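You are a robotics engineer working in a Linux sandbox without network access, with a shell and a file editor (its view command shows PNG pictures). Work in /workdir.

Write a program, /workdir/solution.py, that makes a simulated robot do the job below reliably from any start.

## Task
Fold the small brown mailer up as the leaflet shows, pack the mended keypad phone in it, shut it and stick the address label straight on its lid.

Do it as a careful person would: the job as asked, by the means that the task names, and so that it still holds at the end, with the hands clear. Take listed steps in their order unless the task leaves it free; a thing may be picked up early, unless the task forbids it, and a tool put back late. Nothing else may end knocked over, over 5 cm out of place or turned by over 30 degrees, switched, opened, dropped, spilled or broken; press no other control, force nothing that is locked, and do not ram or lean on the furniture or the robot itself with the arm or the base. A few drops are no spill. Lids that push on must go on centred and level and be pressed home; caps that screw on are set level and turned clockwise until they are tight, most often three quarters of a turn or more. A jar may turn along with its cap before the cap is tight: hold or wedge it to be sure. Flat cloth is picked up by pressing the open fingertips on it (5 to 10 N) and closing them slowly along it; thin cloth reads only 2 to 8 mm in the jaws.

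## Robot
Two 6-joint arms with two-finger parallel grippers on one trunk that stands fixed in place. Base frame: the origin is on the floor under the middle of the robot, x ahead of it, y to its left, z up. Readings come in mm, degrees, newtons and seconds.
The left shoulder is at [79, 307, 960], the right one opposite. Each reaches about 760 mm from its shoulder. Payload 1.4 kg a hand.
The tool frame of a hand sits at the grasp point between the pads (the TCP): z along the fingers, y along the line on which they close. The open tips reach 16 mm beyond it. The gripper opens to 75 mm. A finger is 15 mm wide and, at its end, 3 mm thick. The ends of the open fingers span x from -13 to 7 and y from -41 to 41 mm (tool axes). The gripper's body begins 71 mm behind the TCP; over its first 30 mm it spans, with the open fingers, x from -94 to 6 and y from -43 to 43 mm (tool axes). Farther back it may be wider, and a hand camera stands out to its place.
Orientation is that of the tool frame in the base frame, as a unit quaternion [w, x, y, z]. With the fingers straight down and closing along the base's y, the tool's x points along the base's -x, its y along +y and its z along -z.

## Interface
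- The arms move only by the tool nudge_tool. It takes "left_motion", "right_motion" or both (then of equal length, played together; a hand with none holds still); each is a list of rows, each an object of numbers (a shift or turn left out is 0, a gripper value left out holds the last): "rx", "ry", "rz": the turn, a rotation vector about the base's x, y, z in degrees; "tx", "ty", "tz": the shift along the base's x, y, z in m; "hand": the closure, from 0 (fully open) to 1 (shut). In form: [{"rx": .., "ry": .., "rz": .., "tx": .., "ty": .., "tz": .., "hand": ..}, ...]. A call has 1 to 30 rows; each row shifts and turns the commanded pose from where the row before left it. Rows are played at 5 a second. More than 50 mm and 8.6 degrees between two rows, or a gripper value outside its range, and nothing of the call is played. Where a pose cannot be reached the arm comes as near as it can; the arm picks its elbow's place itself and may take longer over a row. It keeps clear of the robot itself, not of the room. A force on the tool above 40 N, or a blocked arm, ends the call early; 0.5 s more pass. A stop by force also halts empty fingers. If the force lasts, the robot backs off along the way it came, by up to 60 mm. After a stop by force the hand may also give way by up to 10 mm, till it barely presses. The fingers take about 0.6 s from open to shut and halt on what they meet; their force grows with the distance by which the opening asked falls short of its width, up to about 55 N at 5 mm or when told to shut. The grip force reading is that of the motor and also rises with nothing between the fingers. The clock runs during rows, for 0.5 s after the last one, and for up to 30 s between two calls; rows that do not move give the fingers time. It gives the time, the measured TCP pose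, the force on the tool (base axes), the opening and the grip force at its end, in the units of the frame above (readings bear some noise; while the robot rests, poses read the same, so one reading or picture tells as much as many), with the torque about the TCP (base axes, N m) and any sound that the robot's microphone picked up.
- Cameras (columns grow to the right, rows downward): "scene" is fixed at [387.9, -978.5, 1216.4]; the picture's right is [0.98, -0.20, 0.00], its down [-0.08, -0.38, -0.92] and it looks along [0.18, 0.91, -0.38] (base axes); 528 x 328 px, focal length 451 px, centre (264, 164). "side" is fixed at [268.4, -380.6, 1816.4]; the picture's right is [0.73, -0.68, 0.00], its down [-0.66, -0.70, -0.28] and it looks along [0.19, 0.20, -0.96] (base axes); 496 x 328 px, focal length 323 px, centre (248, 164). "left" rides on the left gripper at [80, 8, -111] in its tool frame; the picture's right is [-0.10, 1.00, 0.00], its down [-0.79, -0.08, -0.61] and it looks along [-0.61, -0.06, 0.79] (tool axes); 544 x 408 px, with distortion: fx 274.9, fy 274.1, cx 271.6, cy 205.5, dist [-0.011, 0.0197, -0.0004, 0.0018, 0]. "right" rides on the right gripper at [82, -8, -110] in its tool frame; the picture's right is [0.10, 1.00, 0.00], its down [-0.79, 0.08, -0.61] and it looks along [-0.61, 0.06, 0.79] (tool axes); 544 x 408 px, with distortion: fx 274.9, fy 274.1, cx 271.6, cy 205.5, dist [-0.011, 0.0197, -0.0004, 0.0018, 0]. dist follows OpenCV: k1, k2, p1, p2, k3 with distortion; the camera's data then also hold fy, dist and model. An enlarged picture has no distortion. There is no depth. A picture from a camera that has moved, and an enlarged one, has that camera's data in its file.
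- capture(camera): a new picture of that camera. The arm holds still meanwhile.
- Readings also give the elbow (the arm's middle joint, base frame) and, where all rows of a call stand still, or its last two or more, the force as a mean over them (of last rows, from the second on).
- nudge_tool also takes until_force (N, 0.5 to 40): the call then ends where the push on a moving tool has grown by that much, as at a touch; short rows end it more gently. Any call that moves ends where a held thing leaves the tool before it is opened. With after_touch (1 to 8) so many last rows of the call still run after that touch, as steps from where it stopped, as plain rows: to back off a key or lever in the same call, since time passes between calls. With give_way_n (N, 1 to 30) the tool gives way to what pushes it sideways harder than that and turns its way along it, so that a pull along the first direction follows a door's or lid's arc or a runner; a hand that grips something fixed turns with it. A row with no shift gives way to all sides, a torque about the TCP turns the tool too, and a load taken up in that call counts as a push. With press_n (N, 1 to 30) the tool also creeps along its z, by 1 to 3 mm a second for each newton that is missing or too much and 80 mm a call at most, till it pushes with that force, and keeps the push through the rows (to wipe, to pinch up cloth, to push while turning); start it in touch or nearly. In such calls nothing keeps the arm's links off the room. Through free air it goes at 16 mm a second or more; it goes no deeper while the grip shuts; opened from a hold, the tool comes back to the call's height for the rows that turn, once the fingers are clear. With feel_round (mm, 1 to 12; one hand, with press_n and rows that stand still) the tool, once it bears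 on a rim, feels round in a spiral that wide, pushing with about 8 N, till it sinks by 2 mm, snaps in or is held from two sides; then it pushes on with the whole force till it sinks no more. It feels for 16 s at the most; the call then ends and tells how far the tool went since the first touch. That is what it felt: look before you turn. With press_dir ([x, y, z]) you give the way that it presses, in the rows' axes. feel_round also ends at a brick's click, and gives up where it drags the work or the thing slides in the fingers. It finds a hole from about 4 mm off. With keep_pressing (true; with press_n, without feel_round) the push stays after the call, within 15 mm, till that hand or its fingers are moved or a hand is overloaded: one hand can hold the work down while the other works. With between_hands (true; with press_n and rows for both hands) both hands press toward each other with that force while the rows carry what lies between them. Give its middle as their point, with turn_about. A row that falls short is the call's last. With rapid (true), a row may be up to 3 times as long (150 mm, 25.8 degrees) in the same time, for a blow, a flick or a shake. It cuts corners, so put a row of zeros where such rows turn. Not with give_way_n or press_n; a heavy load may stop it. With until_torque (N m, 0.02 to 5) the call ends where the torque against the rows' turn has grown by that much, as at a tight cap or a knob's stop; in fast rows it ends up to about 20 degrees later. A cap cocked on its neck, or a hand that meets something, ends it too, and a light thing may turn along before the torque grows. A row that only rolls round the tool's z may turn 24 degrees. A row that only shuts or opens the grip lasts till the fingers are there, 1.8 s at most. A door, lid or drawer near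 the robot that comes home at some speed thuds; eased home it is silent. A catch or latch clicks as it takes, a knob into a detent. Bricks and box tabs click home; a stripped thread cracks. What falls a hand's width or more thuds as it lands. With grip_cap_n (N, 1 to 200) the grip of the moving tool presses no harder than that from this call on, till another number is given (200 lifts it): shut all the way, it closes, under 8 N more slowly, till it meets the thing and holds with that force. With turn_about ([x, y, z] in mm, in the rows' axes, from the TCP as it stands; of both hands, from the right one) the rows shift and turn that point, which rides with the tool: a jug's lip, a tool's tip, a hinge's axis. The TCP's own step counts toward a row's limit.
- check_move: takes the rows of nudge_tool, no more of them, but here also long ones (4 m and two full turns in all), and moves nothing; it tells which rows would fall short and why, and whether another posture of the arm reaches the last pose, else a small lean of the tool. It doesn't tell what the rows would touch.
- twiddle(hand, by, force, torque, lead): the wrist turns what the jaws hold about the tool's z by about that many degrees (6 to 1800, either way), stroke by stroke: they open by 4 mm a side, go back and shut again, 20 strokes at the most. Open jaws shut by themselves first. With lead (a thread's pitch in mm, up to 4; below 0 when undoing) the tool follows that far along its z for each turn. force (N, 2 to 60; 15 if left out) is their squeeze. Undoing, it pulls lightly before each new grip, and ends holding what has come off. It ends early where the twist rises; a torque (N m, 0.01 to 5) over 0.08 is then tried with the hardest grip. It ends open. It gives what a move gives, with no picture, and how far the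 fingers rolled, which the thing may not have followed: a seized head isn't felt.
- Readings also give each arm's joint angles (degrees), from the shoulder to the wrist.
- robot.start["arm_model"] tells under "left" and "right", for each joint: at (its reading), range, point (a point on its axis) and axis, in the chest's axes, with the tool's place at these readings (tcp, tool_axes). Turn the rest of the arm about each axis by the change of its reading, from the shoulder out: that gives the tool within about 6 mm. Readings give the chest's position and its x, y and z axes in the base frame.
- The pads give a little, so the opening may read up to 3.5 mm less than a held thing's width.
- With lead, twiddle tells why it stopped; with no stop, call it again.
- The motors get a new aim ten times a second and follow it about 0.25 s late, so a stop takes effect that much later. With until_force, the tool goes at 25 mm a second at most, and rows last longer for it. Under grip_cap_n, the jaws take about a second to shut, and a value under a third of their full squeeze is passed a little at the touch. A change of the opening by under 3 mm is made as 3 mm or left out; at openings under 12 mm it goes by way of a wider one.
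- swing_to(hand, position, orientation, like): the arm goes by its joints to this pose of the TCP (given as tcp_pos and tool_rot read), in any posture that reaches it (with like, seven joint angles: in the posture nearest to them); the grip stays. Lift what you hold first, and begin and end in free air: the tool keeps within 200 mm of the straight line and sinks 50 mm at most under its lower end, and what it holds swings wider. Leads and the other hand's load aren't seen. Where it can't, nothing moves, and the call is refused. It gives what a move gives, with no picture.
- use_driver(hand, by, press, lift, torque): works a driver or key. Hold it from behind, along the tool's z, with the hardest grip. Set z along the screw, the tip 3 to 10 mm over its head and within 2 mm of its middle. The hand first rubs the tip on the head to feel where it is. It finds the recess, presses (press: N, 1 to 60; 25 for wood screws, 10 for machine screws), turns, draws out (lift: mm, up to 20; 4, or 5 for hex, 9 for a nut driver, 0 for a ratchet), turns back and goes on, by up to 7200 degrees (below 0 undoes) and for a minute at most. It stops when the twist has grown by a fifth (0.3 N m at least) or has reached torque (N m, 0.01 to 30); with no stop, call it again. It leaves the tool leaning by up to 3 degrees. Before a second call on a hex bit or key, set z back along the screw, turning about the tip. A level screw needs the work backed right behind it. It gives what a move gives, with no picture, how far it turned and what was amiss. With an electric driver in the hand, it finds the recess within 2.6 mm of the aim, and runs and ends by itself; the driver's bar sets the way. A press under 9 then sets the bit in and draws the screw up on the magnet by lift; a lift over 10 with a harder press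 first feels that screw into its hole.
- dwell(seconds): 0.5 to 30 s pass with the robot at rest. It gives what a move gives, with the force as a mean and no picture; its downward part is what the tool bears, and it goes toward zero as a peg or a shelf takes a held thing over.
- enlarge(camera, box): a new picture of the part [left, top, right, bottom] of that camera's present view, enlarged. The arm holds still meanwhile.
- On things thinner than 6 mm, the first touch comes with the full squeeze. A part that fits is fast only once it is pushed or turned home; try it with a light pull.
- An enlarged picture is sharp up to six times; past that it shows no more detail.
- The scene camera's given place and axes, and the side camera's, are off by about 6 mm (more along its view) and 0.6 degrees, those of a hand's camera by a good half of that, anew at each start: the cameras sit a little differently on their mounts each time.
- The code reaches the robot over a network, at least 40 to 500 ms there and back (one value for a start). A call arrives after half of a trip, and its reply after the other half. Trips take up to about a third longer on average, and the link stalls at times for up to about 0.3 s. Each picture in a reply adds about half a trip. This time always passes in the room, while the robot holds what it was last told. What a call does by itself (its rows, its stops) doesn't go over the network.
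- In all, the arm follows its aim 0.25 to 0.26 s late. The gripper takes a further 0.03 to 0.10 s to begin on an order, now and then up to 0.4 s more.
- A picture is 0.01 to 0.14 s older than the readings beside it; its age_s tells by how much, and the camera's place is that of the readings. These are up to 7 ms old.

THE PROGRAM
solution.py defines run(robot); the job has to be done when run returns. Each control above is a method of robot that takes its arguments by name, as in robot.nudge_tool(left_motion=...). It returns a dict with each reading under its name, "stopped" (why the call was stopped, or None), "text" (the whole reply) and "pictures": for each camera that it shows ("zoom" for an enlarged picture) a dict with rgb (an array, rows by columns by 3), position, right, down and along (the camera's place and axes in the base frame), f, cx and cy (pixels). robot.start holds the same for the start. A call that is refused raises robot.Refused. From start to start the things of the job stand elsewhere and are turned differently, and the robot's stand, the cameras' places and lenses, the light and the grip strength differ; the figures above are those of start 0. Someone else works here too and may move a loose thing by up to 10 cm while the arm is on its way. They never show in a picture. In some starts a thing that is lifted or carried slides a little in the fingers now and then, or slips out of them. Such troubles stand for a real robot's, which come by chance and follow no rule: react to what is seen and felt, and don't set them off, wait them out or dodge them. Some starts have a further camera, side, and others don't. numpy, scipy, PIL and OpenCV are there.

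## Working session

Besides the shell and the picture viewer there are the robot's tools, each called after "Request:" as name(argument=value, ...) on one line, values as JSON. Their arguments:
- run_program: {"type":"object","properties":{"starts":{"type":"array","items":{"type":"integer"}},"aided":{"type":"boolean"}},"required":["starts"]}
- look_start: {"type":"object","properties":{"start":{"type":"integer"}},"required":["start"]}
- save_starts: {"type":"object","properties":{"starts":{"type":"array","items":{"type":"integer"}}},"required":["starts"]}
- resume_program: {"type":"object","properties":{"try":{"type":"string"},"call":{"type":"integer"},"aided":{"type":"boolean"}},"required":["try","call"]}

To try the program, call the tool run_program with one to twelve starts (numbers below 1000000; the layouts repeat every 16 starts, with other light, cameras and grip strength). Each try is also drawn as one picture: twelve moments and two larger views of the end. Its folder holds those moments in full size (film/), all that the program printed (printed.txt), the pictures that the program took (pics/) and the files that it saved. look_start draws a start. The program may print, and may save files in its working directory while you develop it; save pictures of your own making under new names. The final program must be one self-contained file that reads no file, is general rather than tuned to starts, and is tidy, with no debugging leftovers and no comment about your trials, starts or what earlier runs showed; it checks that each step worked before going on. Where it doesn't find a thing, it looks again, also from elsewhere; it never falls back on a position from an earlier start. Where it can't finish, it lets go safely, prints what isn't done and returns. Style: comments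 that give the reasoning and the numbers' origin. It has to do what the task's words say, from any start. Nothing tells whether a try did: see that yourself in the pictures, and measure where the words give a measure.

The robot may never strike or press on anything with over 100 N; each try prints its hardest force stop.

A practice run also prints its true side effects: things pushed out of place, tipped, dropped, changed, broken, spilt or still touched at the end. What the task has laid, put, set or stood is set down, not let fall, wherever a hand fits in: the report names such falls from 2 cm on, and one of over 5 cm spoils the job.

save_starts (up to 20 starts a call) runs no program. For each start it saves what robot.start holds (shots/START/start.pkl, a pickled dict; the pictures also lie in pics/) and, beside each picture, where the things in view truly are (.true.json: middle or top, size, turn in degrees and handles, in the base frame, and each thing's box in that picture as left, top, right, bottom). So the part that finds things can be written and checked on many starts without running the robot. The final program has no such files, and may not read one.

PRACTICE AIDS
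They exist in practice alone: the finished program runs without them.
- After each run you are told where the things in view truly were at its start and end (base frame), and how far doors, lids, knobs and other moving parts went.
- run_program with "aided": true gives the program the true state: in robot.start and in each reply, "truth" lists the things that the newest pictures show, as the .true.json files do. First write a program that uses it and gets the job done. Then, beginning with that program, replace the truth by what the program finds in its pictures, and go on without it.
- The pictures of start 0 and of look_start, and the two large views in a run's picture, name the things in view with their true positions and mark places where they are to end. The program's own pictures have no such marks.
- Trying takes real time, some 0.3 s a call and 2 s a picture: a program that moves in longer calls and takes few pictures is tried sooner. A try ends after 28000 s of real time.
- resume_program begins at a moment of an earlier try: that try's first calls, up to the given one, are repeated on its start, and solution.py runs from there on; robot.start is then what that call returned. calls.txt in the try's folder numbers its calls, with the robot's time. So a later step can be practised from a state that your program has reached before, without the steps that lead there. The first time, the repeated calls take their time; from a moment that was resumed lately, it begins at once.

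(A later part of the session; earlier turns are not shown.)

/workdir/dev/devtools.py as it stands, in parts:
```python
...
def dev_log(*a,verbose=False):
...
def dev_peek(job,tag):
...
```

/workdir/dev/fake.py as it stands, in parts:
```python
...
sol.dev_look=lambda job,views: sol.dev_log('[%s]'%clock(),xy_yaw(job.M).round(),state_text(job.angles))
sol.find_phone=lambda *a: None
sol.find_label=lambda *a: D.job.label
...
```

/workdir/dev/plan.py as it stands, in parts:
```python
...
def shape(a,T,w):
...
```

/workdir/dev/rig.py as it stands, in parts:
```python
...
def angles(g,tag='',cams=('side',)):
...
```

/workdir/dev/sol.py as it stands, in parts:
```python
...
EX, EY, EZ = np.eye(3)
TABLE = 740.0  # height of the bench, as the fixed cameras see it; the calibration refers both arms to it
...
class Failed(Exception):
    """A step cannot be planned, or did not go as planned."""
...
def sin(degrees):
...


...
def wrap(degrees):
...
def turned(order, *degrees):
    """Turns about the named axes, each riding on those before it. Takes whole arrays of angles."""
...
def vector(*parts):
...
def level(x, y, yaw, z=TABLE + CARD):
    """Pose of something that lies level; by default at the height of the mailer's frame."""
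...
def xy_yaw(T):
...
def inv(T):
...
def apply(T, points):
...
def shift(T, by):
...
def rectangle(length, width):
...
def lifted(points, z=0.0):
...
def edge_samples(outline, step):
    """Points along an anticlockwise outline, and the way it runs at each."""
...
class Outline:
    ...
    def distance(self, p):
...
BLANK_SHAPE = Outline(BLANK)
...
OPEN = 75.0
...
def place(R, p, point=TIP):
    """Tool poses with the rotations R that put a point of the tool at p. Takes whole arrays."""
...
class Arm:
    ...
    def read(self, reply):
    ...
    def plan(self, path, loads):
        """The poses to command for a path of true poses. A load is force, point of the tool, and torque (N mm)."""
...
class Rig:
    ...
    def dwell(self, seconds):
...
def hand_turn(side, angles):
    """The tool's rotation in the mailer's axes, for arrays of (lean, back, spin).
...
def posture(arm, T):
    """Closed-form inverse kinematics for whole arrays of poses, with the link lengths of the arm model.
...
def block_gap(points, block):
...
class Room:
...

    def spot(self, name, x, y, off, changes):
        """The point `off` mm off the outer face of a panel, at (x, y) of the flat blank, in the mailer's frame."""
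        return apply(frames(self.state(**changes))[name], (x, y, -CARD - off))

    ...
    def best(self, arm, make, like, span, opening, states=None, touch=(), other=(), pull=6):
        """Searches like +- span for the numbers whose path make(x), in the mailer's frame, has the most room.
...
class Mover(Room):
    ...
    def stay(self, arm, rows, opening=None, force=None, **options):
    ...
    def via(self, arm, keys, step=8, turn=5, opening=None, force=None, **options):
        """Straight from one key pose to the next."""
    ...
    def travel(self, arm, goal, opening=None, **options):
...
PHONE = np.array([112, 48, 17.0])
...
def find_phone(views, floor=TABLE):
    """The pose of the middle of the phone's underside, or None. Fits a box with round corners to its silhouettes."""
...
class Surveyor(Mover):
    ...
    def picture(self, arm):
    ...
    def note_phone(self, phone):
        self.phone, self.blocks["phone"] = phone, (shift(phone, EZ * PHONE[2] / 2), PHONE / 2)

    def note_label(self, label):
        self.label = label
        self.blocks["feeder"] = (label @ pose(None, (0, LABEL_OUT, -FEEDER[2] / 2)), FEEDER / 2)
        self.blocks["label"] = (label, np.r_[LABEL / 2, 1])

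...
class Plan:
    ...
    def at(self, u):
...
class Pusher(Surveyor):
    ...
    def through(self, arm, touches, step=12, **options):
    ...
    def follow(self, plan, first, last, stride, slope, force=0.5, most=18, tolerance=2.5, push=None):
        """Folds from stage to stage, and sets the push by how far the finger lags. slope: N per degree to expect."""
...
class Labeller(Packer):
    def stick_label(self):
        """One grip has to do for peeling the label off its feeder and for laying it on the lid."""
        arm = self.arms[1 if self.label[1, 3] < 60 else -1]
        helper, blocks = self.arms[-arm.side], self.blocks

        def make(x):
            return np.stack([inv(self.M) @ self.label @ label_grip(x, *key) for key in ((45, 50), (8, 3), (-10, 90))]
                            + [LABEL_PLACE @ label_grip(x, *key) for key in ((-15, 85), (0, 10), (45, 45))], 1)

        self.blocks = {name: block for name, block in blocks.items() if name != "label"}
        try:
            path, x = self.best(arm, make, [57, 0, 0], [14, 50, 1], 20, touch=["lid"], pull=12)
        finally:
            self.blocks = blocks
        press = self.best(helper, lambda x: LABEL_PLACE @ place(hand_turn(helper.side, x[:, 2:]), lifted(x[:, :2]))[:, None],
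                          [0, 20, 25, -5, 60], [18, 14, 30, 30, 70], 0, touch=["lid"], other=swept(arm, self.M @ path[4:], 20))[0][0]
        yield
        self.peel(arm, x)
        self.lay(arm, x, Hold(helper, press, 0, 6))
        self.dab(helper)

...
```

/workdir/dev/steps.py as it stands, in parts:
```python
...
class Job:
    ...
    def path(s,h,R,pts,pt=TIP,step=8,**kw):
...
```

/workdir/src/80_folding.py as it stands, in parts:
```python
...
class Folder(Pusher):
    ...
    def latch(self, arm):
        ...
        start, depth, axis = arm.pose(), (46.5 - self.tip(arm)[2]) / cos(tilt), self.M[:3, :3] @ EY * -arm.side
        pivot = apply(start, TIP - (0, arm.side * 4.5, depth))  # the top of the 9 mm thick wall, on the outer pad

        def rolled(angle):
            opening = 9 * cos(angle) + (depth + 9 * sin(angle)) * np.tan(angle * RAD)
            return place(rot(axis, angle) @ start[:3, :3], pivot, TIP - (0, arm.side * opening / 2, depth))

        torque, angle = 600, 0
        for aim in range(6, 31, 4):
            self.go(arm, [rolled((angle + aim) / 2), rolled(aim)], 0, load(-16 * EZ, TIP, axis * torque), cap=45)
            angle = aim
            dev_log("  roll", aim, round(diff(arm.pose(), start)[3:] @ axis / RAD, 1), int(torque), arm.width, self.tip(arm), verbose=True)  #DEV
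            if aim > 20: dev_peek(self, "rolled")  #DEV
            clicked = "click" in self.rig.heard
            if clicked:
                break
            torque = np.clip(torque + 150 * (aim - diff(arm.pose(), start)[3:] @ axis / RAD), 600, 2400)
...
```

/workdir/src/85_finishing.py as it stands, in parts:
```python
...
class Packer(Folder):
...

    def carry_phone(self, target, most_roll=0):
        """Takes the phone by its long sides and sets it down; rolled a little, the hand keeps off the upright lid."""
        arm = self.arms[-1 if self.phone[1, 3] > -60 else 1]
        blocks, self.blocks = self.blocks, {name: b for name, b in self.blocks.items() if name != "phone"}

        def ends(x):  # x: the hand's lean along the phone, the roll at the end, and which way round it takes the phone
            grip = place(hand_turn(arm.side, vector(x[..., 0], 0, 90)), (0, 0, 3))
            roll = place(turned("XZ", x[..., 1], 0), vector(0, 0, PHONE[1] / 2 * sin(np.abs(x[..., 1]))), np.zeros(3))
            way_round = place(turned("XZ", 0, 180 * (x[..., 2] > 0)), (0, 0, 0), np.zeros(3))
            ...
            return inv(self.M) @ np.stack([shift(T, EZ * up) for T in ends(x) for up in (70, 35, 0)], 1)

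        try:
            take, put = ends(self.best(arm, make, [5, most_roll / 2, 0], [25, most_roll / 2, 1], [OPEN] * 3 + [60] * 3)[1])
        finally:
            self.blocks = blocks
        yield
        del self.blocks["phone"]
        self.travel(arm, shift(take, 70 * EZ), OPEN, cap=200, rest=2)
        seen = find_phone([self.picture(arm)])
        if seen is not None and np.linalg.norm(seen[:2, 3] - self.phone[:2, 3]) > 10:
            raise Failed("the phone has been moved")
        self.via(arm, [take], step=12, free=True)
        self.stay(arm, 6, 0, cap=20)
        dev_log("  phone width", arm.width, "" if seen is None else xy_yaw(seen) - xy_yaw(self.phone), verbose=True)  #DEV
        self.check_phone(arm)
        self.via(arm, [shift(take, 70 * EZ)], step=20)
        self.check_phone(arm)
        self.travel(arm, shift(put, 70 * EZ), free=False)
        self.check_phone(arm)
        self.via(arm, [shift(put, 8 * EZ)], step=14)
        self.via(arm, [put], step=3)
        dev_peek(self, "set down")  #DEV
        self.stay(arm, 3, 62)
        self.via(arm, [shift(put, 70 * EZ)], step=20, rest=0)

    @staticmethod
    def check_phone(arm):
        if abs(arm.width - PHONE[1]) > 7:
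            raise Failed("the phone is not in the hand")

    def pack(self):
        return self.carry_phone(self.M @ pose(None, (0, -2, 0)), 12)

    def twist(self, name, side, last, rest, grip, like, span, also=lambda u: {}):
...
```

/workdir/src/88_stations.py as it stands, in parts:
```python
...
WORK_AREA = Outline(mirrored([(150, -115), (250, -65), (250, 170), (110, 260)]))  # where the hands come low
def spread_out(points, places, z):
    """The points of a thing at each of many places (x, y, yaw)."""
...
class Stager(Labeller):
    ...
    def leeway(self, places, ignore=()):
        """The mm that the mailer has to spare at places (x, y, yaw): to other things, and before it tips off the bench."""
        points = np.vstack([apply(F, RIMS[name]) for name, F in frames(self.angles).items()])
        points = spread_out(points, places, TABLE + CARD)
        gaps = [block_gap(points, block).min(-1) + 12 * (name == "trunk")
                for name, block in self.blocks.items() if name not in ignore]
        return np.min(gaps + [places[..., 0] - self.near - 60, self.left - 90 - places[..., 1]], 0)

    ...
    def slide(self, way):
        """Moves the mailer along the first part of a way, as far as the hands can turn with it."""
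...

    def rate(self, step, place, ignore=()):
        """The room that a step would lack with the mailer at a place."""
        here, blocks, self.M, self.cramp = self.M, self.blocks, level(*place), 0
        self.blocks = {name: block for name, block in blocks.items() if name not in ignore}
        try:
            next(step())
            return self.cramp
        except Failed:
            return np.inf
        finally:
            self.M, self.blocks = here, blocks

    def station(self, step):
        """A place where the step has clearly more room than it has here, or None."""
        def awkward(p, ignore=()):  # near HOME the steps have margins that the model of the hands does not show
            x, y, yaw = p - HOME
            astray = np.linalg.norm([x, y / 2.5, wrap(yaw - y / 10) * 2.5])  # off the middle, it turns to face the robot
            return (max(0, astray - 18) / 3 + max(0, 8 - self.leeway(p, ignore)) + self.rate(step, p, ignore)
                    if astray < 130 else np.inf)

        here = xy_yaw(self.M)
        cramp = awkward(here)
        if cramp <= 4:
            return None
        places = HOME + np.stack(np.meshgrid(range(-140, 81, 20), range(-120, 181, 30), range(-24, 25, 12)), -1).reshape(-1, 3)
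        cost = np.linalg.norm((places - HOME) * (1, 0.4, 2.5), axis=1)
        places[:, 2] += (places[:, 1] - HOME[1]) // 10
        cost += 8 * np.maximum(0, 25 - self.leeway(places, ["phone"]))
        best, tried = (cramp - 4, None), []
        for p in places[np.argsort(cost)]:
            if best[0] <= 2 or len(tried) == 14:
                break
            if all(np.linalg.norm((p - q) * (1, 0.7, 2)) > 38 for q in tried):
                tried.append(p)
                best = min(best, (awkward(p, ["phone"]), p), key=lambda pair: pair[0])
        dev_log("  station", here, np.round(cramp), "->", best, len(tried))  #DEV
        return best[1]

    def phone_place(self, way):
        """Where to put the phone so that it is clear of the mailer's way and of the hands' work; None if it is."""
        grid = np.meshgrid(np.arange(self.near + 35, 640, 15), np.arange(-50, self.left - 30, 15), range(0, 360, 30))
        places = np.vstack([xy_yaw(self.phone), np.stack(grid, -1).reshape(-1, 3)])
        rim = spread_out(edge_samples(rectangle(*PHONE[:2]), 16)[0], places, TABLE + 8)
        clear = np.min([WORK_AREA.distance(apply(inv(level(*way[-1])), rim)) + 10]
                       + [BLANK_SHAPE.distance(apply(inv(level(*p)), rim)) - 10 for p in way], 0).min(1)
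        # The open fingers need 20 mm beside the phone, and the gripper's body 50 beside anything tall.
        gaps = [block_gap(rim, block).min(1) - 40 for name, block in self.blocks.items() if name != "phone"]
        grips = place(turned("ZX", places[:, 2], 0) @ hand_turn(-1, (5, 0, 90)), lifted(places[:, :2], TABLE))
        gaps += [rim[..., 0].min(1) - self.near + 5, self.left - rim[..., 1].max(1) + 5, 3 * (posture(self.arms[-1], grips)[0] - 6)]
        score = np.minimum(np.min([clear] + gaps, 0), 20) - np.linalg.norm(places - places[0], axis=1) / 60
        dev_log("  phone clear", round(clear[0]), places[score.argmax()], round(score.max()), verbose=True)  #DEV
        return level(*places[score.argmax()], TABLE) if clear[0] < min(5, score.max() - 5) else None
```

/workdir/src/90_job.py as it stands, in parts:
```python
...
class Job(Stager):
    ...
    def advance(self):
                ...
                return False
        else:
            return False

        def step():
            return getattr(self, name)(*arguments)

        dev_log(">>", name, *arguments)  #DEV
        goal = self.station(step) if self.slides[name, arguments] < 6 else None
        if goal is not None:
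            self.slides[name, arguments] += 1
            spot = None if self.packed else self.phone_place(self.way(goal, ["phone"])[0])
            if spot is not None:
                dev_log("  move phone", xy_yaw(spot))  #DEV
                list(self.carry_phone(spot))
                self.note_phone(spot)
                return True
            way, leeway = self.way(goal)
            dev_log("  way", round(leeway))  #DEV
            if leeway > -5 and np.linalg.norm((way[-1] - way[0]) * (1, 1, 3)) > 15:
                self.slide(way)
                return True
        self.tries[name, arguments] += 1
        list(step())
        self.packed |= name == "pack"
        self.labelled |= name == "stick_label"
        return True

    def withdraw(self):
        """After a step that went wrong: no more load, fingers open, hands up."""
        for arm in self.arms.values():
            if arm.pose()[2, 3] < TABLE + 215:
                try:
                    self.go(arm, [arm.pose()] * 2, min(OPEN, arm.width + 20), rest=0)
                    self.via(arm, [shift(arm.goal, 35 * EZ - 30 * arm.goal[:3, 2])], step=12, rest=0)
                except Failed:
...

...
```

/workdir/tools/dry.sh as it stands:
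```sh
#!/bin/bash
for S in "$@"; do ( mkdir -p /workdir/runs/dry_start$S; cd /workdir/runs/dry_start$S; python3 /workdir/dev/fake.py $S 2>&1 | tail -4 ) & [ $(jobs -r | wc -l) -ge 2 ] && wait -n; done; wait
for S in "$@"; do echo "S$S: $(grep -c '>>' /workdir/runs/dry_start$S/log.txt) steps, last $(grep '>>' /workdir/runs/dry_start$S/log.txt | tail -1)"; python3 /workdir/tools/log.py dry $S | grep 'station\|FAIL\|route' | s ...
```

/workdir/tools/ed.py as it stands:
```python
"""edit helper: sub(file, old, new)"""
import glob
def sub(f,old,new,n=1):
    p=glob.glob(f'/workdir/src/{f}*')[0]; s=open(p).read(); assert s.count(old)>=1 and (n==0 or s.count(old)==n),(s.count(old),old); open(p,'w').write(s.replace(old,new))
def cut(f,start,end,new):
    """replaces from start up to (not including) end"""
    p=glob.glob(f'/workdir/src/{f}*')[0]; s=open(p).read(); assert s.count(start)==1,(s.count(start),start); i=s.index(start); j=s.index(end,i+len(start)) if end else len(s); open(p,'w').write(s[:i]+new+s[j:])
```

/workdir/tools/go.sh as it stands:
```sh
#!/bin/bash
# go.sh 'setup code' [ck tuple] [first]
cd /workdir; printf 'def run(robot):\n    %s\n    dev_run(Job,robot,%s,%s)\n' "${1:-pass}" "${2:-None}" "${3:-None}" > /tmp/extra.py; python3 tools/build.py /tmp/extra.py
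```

```bash
cd /workdir; cat > /tmp/e.py <<'E'
import sys; sys.path.insert(0,'/workdir/tools')
from ed import sub,cut
sub('80','for aim in range(6, 31, 4):','for aim in range(6, 27, 4):')
cut('85','    def carry_phone(self','    @staticmethod','''    def carry_phone(self, target, most_roll=0, high=70):
        """Takes the phone by its long sides and sets it down; rolled a little, the hand keeps off the upright lid."""
        arm = self.arms[-1 if self.phone[1, 3] > -60 else 1]
        blocks, self.blocks = self.blocks, self.all_but("phone")

        def ends(x):  # x: the hand's lean along the phone, the roll at the end, and which way round it takes the phone
            grip = place(hand_turn(arm.side, vector(x[..., 0], 0, 90)), (0, 0, 3))
            roll = place(turned("XZ", x[..., 1], 0), vector(0, 0, PHONE[1] / 2 * sin(np.abs(x[..., 1]))), np.zeros(3))
            way_round = place(turned("XZ", 0, 180 * (x[..., 2] > 0)), (0, 0, 0), np.zeros(3))
            return self.phone @ way_round @ grip, target @ roll @ grip

        def make(x):
            return inv(self.M) @ np.stack([shift(T, EZ * up) for T in ends(x) for up in (70, 35, 0)], 1)

        try:
            take, put = ends(self.best(arm, make, [5, most_roll / 2, 0], [33, most_roll / 2, 1], [OPEN] * 3 + [60] * 3)[1])
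        finally:
            self.blocks = blocks
        yield
        self.travel(arm, shift(take, 70 * EZ), OPEN, cap=200, rest=2)
        seen = find_phone([self.picture(arm)])
        x, y, yaw = (np.inf, 0, 0) if seen is None else xy_yaw(inv(self.phone) @ seen)
        dev_log("  phone close-up", np.array([x, y, yaw]), verbose=True)  #DEV
        if np.hypot(x, y) > 15 or abs(sin(yaw)) > sin(12):
            raise Failed("the phone is not where it was")
        take = self.phone @ level(x, y, wrap(2 * yaw) / 2, 0) @ inv(self.phone) @ take
        del self.blocks["phone"]
        self.via(arm, [shift(take, 30 * EZ), take], step=12, free=True)
        self.stay(arm, 6, 0, cap=20)
        self.check_phone(arm)
        self.via(arm, [shift(take, high * EZ)], step=20)
        self.check_phone(arm)
        self.travel(arm, shift(put, high * EZ), free=False)
        self.check_phone(arm)
        self.via(arm, [shift(put, 8 * EZ)], step=14)
        self.via(arm, [put], step=3)
        dev_peek(self, "set down")  #DEV
        self.stay(arm, 3, 62)
        self.via(arm, [shift(put, 70 * EZ)], step=20, rest=2)
        seen = find_phone([self.picture(arm)], target[2, 3])
        dev_log("  phone lies", None if seen is None else xy_yaw(inv(target) @ seen))  #DEV
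        if seen is None:
            raise Failed("the phone is not where it was put")
        self.note_phone(seen)

''')
sub('85','most_roll=0, high=70','most_roll=0'); sub('85','shift(take, high * EZ)','shift(take, 70 * EZ)'); sub('85','shift(put, high * EZ)','shift(put, 70 * EZ)')
sub('40','''    def spot(self''','''    def all_but(self, *names):
        return {name: block for name, block in self.blocks.items() if name not in names}

    def spot(self''')
sub('86','''        self.blocks = {name: block for name, block in blocks.items() if name != "label"}''','''        self.blocks = self.all_but("label")''')
sub('70','''        self.phone, self.blocks["phone"] = phone, (shift(phone, EZ * PHONE[2] / 2), PHONE / 2)
''','''        self.phone, self.blocks["phone"] = phone, (shift(phone, EZ * PHONE[2] / 2), PHONE / 2)
        corners = apply(inv(self.M) @ phone, lifted(rectangle(*PHONE[:2])))
        self.packed = self.angles["front"] > 80 and (np.abs(corners[:, :2]) < (88, 55)).all()
        if self.packed:
            del self.blocks["phone"]
''')
sub('88','''        gaps = [block_gap(points, block).min(-1) + 12 * (name == "trunk")
                for name, block in self.blocks.items() if name not in ignore]
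''','''        gaps = [block_gap(points, block).min(-1) + 12 * (name == "trunk") for name, block in self.all_but(*ignore).items()]
''')
cut('88','    def rate(self','    def station(self','''    def rate(self, step, **changes):
        """The room that a step would lack if things were otherwise, such as M, the mailer's place."""
        now = {name: getattr(self, name) for name in changes}
        vars(self).update(changes, cramp=0)
        try:
            next(step())
            return self.cramp
        except Failed:
            return np.inf
        finally:
            vars(self).update(now)

''')
sub('88','''            return (max(0, astray - 18) / 3 + max(0, 8 - self.leeway(p, ignore)) + self.rate(step, p, ignore)
                    if astray < 130 else np.inf)
''','''            if astray > 130:
                return np.inf
            cramp = self.rate(step, M=level(*p), blocks=self.all_but(*ignore))
            return cramp + max(0, astray - 18) / 3 + max(0, 8 - self.leeway(p, ignore))
''')
s=open('/workdir/src/88_stations.py').read(); s=s[:s.index('    def phone_place(self')]+'''    def phone_place(self, way):
        """Where to put the phone: clear of the mailer's way and of the hands' work, and handy to pack. None if it is."""
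        def rim(places):
            return spread_out(edge_samples(rectangle(*PHONE[:2]), 16)[0], places, TABLE + 8)

        def clear(places):
            shapes = [(WORK_AREA, way[-1], 10)] + [(BLANK_SHAPE, p, -10) for p in way]
            return np.min([shape.distance(apply(inv(level(*p)), rim(places))) + more for shape, p, more in shapes], (0, 2))

        def unhandy(phone):
            return self.rate(self.pack, M=level(*way[-1]), phone=phone)

        here = xy_yaw(self.phone)
        now = clear(here[None])[0] - 50 * (unhandy(self.phone) > 12)
        if now >= 3:
            return None
        grid = np.meshgrid(range(0, 360, 30), np.arange(self.near + 35, 640, 15), np.arange(-50, self.left - 30, 15), indexing="ij")
        places = np.stack([*grid[1:], grid[0]], -1).reshape(-1, 3)
        # The open fingers need 20 mm beside the phone, and the gripper's body 50 beside anything tall.
        gaps = [block_gap(rim(places), block).min(1) - 40 for block in self.all_but("phone").values()]
        gaps += [rim(places)[..., 0].min(1) - self.near + 5, self.left - rim(places)[..., 1].max(1) + 5, clear(places)]
        grips = place(turned("ZX", places[:, 2], 0) @ hand_turn(-1, (5, 0, 90)), lifted(places[:, :2], TABLE))
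        score = np.minimum(np.min(gaps + [3 * (posture(self.arms[-1], grips)[0] - 3)], 0), 20)
        order = [k for k in np.argsort(np.linalg.norm(places - here, axis=1) / 60 - score) if score[k] > now + 8]
        tried = []
        for p in places[order]:
            if len(tried) < 20 and all(np.linalg.norm((p - q) * (1, 1, 2)) > 55 for q in tried):
                tried.append(p)
                spot = level(*p, TABLE)
                if self.rate(lambda: self.carry_phone(spot)) < 6 and unhandy(spot) < 8:
                    dev_log("  phone clear", round(now), p, round(clear(p[None])[0]), len(tried), verbose=True)  #DEV
                    return spot
        dev_log("  no place for the phone", round(now), len(tried))  #DEV
        return None
'''; open('/workdir/src/88_stations.py','w').write(s)
cut('90','        goal = self.station(step)','    def withdraw(self)','''        goal = self.station(step) if self.slides[name, arguments] < 6 else None
        if not self.packed and self.tries["carry_phone"] < 5:
            spot = self.phone_place([xy_yaw(self.M)] if goal is None else self.way(goal, ["phone"])[0])
            if spot is not None:
                dev_log("  move phone", xy_yaw(spot))  #DEV
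                self.tries["carry_phone"] += 1
                list(self.carry_phone(spot))
                return True
        if goal is not None:
            self.slides[name, arguments] += 1
            way, leeway = self.way(goal)
            dev_log("  way", round(leeway))  #DEV
            if leeway > -5 and np.linalg.norm((way[-1] - way[0]) * (1, 1, 3)) > 15:
                self.slide(way)
                return True
        self.tries[name, arguments] += 1
        list(step())
        self.labelled |= name == "stick_label"
        return True

''')
E
python3 /tmp/e.py; python3 - <<'E'
import re
s=open('/workdir/dev/fake.py').read()
s=s.replace("sol.find_phone=lambda *a: None","""def _phone(*a):
    f=sys._getframe(1).f_locals
    return f['target'] if len(a)>1 else D.job.phone
sol.find_phone=_phone""")
open('/workdir/dev/fake.py','w').write(s)
E
python3 tools/build.py only; time N=7 tools/dry.sh 1 2 3 4 5 6 8 9 11 12 13 15
```

```text
2205 lines
S1: 26 steps, last >> stick_label @0
pinch Lin: station [451 -70 -163] inf -> (0.0, ([410, 10, -88])) 1; move phone [297 250 90]; phone lies [0 0 0]; (451 -70 -163.) 
pinch Lin: station [451 -70 -163] inf -> (0.0, ([410, 10, -88])) 1; no place for the phone 0 0; way 21; (410 10 -88.) 
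S2: 35 steps, last >> stick_label @0
pinch Lin: station [384 17 117] inf -> ((17.103631268217942), ([370, 130, -64])) 14; move phone [592 295 120]; phone lies [0 0 0]; (384 17 117.) 
pinch Lin: station [384 17 117] inf -> ((17.103631268217942), ([370, 130, -64])) 14; no place for the phone -11 0; way 0; (361 108 -163.) 
pinch Lin: station [360.7 107.8 -163.4] inf -> ((17.103631268217942), ([370, 130, -64])) 14; move phone [607 295 120]; phone lies [0 0 0]; (361 108 -1
pinch Lin: station [360.7 107.8 -163.4] inf -> ((17.103631268217942), ([370, 130, -64])) 14; no place for the phone -13 0; way 13; (357 128 -86.) 
lift_front:  station [357.3 127.8 -86.1] 22.0 -> ((17.103631268217942), ([370, 130, -64])) 14; no place for the phone 2 0; way 13; (370 130 -64.) 
raise_back: station [370 130 -64] 17.0 -> (0.0, ([410, 10, -88])) 1; move phone [247 -50 -90]; phone lies [0 0 0]; (370 130 -64.) 
raise_back: station [370 130 -64] 17.0 -> (0.0, ([410, 10, -88])) 1; way 38; (410 10 -88.) 
S3: 28 steps, last >> stick_label @0
pinch Lin: station [346 -104 108] inf -> ((7.920408678547401), ([370, 40, -85])) 14; move phone [224 190 -90]; phone lies [0 0 0]; (346 -104 108.) 
pinch Lin: station [346 -104 108] inf -> ((7.920408678547401), ([370, 40, -85])) 14; way 14; (373 -5 -173.) 
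pinch Lin: station [373.3 -5.1 -173.1] inf -> ((7.920408678547401), ([370, 40, -85])) 14; way 14; (366 37 -95.) 
raise_back: station [366 37.3 -94.8] 11.0 -> (0.0, ([410, 10, -88])) 1; way 37; (410 10 -88.) 
S4: 29 steps, last >> stick_label @0
pinch Lin: station [448 98 -96] 16.0 -> (0.0, ([410, 10, -88])) 1; way 34; (410 10 -88.) 
fold_ear 1 back:  station [410 10 -88] inf -> ((2.0), ([410, 70, -82])) 3; move phone [370 355 0]; phone lies [0 0 0]; (410 10 -88.) 
fold_ear 1 back:  station [410 10 -88] inf -> ((2.0), ([410, 70, -82])) 3; way 48; (410 70 -82.) 
lift_side 1:  station [410 70 -82] 9.0 -> ((2.0), ([410, -50, -94])) 2; way 31; (410 -50 -94.) 
fold_wing -1:  station [410 -50 -94] inf -> ((3.411815321015446), ([410, 70, -82])) 14; way 60; (410 70 -82.) 
S5: 26 steps, last >> stick_label @0
pinch Lin: station [496 -34 -54] inf -> (0.0, ([410, 10, -88])) 1; move phone [321 250 60]; phone lies [0 0 0]; (496 -34 -54.) 
pinch Lin: station [496 -34 -54] inf -> (0.0, ([410, 10, -88])) 1; no place for the phone -4 0; way 20; (410 10 -88.) 
S6: 26 steps, last >> stick_label @0
pinch Lin: station [478 52 -86] 30.0 -> (0.0, ([410, 10, -88])) 1; move phone [541 310 0]; phone lies [0 0 0]; (478 52 -86.) 
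pinch Lin: station [478 52 -86] 17.0 -> (0.0, ([410, 10, -88])) 1; way 24; (410 10 -88.) 
S8: 30 steps, last >> stick_label @0
pinch Lin: station [485 104 -99] 27.0 -> ((0.6666666666666666), ([430, 10, -88])) 1; move phone [410 340 30]; phone lies [0 0 0]; (485 104 -99.) 
pinch Lin: station [485 104 -99] 27.0 -> ((0.6666666666666666), ([430, 10, -88])) 1; way 34; (430 10 -88.) 
fold_ear 1 back:    station [430 10 -88] 12.0 -> ((4.413666234542205), ([430, 70, -82])) 14; move phone [410 355 0]; phone lies [0 0 0]; (430 10 -88.)
fold_ear 1 back:    station [430 10 -88] 12.0 -> ((4.413666234542205), ([430, 70, -82])) 14; way 40; (430 70 -82.) 
fold_wing 1:  station [430 70 -82] inf -> ((5.878326611998496), ([430, -50, -94])) 14; way 40; (430 -50 -94.) 
fold_wing -1:  station [430 -50 -94] inf -> ((5.663895992189062), ([430, 70, -82])) 14; way 40; (430 70 -82.) 
S9: 38 steps, last >> stick_label @0
pinch Lin: station [444 127 -108] 35.0 -> ((8.0), ([410, 10, -88])) 14; way 0; (410 10 -88.) 
pinch Rin:  station [410 10 -88] inf -> ((9.620499351813308), ([410, 100, -67])) 14; move phone [395 415 0]; phone lies [0 0 0]; (410 10 -88.) 
pinch Rin:  station [410 10 -88] inf -> ((9.620499351813308), ([410, 100, -67])) 14; way 11; (410 100 -67.) 
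pinch front:  station [410 100 -67] inf -> ((9.620499351813308), ([410, 100, -91])) 14; way 22; (410 100 -91.) 
fold_ear 1 back:   station [410 100 -91] inf -> ((7.727506854649334), ([430, 100, -79])) 14; way 25; (430 100 -79.) 
fold_ear 1 front:    station [430 100 -79] inf -> ((10.983652270475995), ([390, 100, -91])) 14; way 23; (390 100 -91.) 
roll_side -1:   station [390 100 -91] 12.0 -> ((7.727506854649334), ([430, 100, -79])) 14; way 23; (430 100 -79.) 
S11: 27 steps, last >> stick_label @0
pinch Lin: station [429 67 -172] inf -> (0.0, ([410, 10, -88])) 1; way 24; (408 14 -92.) 
fold_wing 1:  station [408.1 14.3 -92.2] inf -> ((3.2989205487221867), ([410, -50, -94])) 14; way 66; (410 -50 -94.) 
fold_wing -1:  station [410 -50 -94] inf -> ((3.411815321015446), ([410, 70, -82])) 14; way 68; (410 70 -82.) 
S12: 27 steps, last >> stick_label @0
pinch Lin: station [448 25 -177] inf -> (0.0, ([410, 10, -88])) 1; way 25; (410 14 -98.) 
fold_wing 1:  station [409.9 14.2 -97.9] inf -> ((3.2989205487221867), ([410, -50, -94])) 14; way 72; (410 -50 -94.) 
fold_wing -1:  station [410 -50 -94] inf -> ((3.411815321015446), ([410, 70, -82])) 14; way 72; (410 70 -82.) 
S13: 30 steps, last >> stick_label @0
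pinch Lin: station [326 -14 -102] 24.0 -> ((0.6666666666666666), ([390, 10, -88])) 1; move phone [456 310 0]; phone lies [0 0 0]; (326 -14 -102.) 
pinch Lin: station [326 -14 -102] 24.0 -> ((0.6666666666666666), ([390, 10, -88])) 1; way 25; (390 10 -88.) 
fold_ear 1 back:   station [390 10 -88] inf -> ((6.0), ([410, 100, -79])) 14; move phone [261 340 90]; phone lies [0 0 0]; (390 10 -88.) 
fold_ear 1 back:   station [390 10 -88] inf -> ((6.0), ([410, 100, -79])) 14; way 31; (410 100 -79.) 
fold_wing 1:  station [410 100 -79] inf -> ((3.2989205487221867), ([410, -50, -94])) 14; way 27; (410 -50 -94.) 
fold_wing -1:  station [410 -50 -94] inf -> ((3.411815321015446), ([410, 70, -82])) 14; way 52; (410 70 -82.) 
S15: 31 steps, last >> stick_label @0
pinch Lin: station [423 124 -49] 28.0 -> ((2.0), ([410, 70, -82])) 1; move phone [358 355 0]; phone lies [0 0 0]; (423 124 -49.) 
pinch Lin: station [423 124 -49] 22.0 -> ((2.0), ([410, 70, -82])) 1; way 32; (410 70 -82.) 
fold_ear 1 back:   station [410 70 -82] 11.0 -> ((6.0), ([410, 100, -79])) 14; move phone [598 340 120]; phone lies [0 0 0]; (410 70 -82.) 
fold_ear 1 back:   station [410 70 -82] 11.0 -> ((6.0), ([410, 100, -79])) 14; no place for the phone -1 0; way 57; (410 100 -79.) 
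lift_side 1:   station [410 100 -79] 17.0 -> ((6.018504251546631), ([390, 10, -100])) 14; way 21; (390 10 -100.) 
pack: station [390 10 -100] 7.0 -> (0.0, ([410, 10, -88])) 1; way 53; (410 10 -88.) 
fold_wing -1:   station [410 10 -88] inf -> ((3.411815321015446), ([410, 70, -82])) 14; way 72; (410 70 -82.) 
real	7m41.886s
user	14m1.116s
sys	0m2.631s
```

```bash
cd /workdir; cat > /tmp/e.py <<'E'
import sys; sys.path.insert(0,'/workdir/tools')
from ed import sub,cut
sub('85','last=150, rest=86','last=142, rest=85')
sub('85','''        self.rig.dwell(5)
        self.through(arm, [plan.at(u) for u in np.linspace(last, rest''','''        self.rig.dwell(5 if name == "tuck" else 28)
        self.through(arm, [plan.at(u) for u in np.linspace(last, rest''')
sub('85','(max(lid, 12), 112, 0, 7, 30, 0), (20, 130, 0, 0, 30, 0)]','(max(lid, 12), 110, 0, 7, 30, 0), (20, 124, 0, 0, 30, 0)]')
sub('85','(2, 3, 4, 5, 20, 40, 61)','(2, 3, 4, 5, 20, 40, 62)')
sub('85','self.follow(plan, 17, 61, 8, 0, 2.6, most=10, tolerance=4)','self.follow(plan, 17, 62, 9, 0, 2.6, most=10, tolerance=5)')
sub('85','plan.at(61).pose, 56)','plan.at(62).pose, 57)')
sub('85','''        self.rig.dwell(5)
        self.stay(arm, 3, None''','''        self.rig.dwell(28)
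        self.stay(arm, 3, None''')
E
python3 /tmp/e.py; python3 tools/build.py only; N=3 tools/dry.sh 11 5; tools/go.sh 'D.peek=True; D.stop=again'
```

```text
2205 lines
S11: 25 steps, last >> stick_label @0
pinch Lin: station [429 67 -172] inf -> (0.0, ([410, 10, -88])) 1; way 24; (408 14 -92.) 
S5: 26 steps, last >> stick_label @0
pinch Lin: station [496 -34 -54] inf -> (0.0, ([410, 10, -88])) 1; move phone [321 250 60]; phone lies [0 0 0]; (496 -34 -54.) 
pinch Lin: station [496 -34 -54] inf -> (0.0, ([410, 10, -88])) 1; no place for the phone -4 0; way 20; (410 10 -88.) 
2210 lines
```

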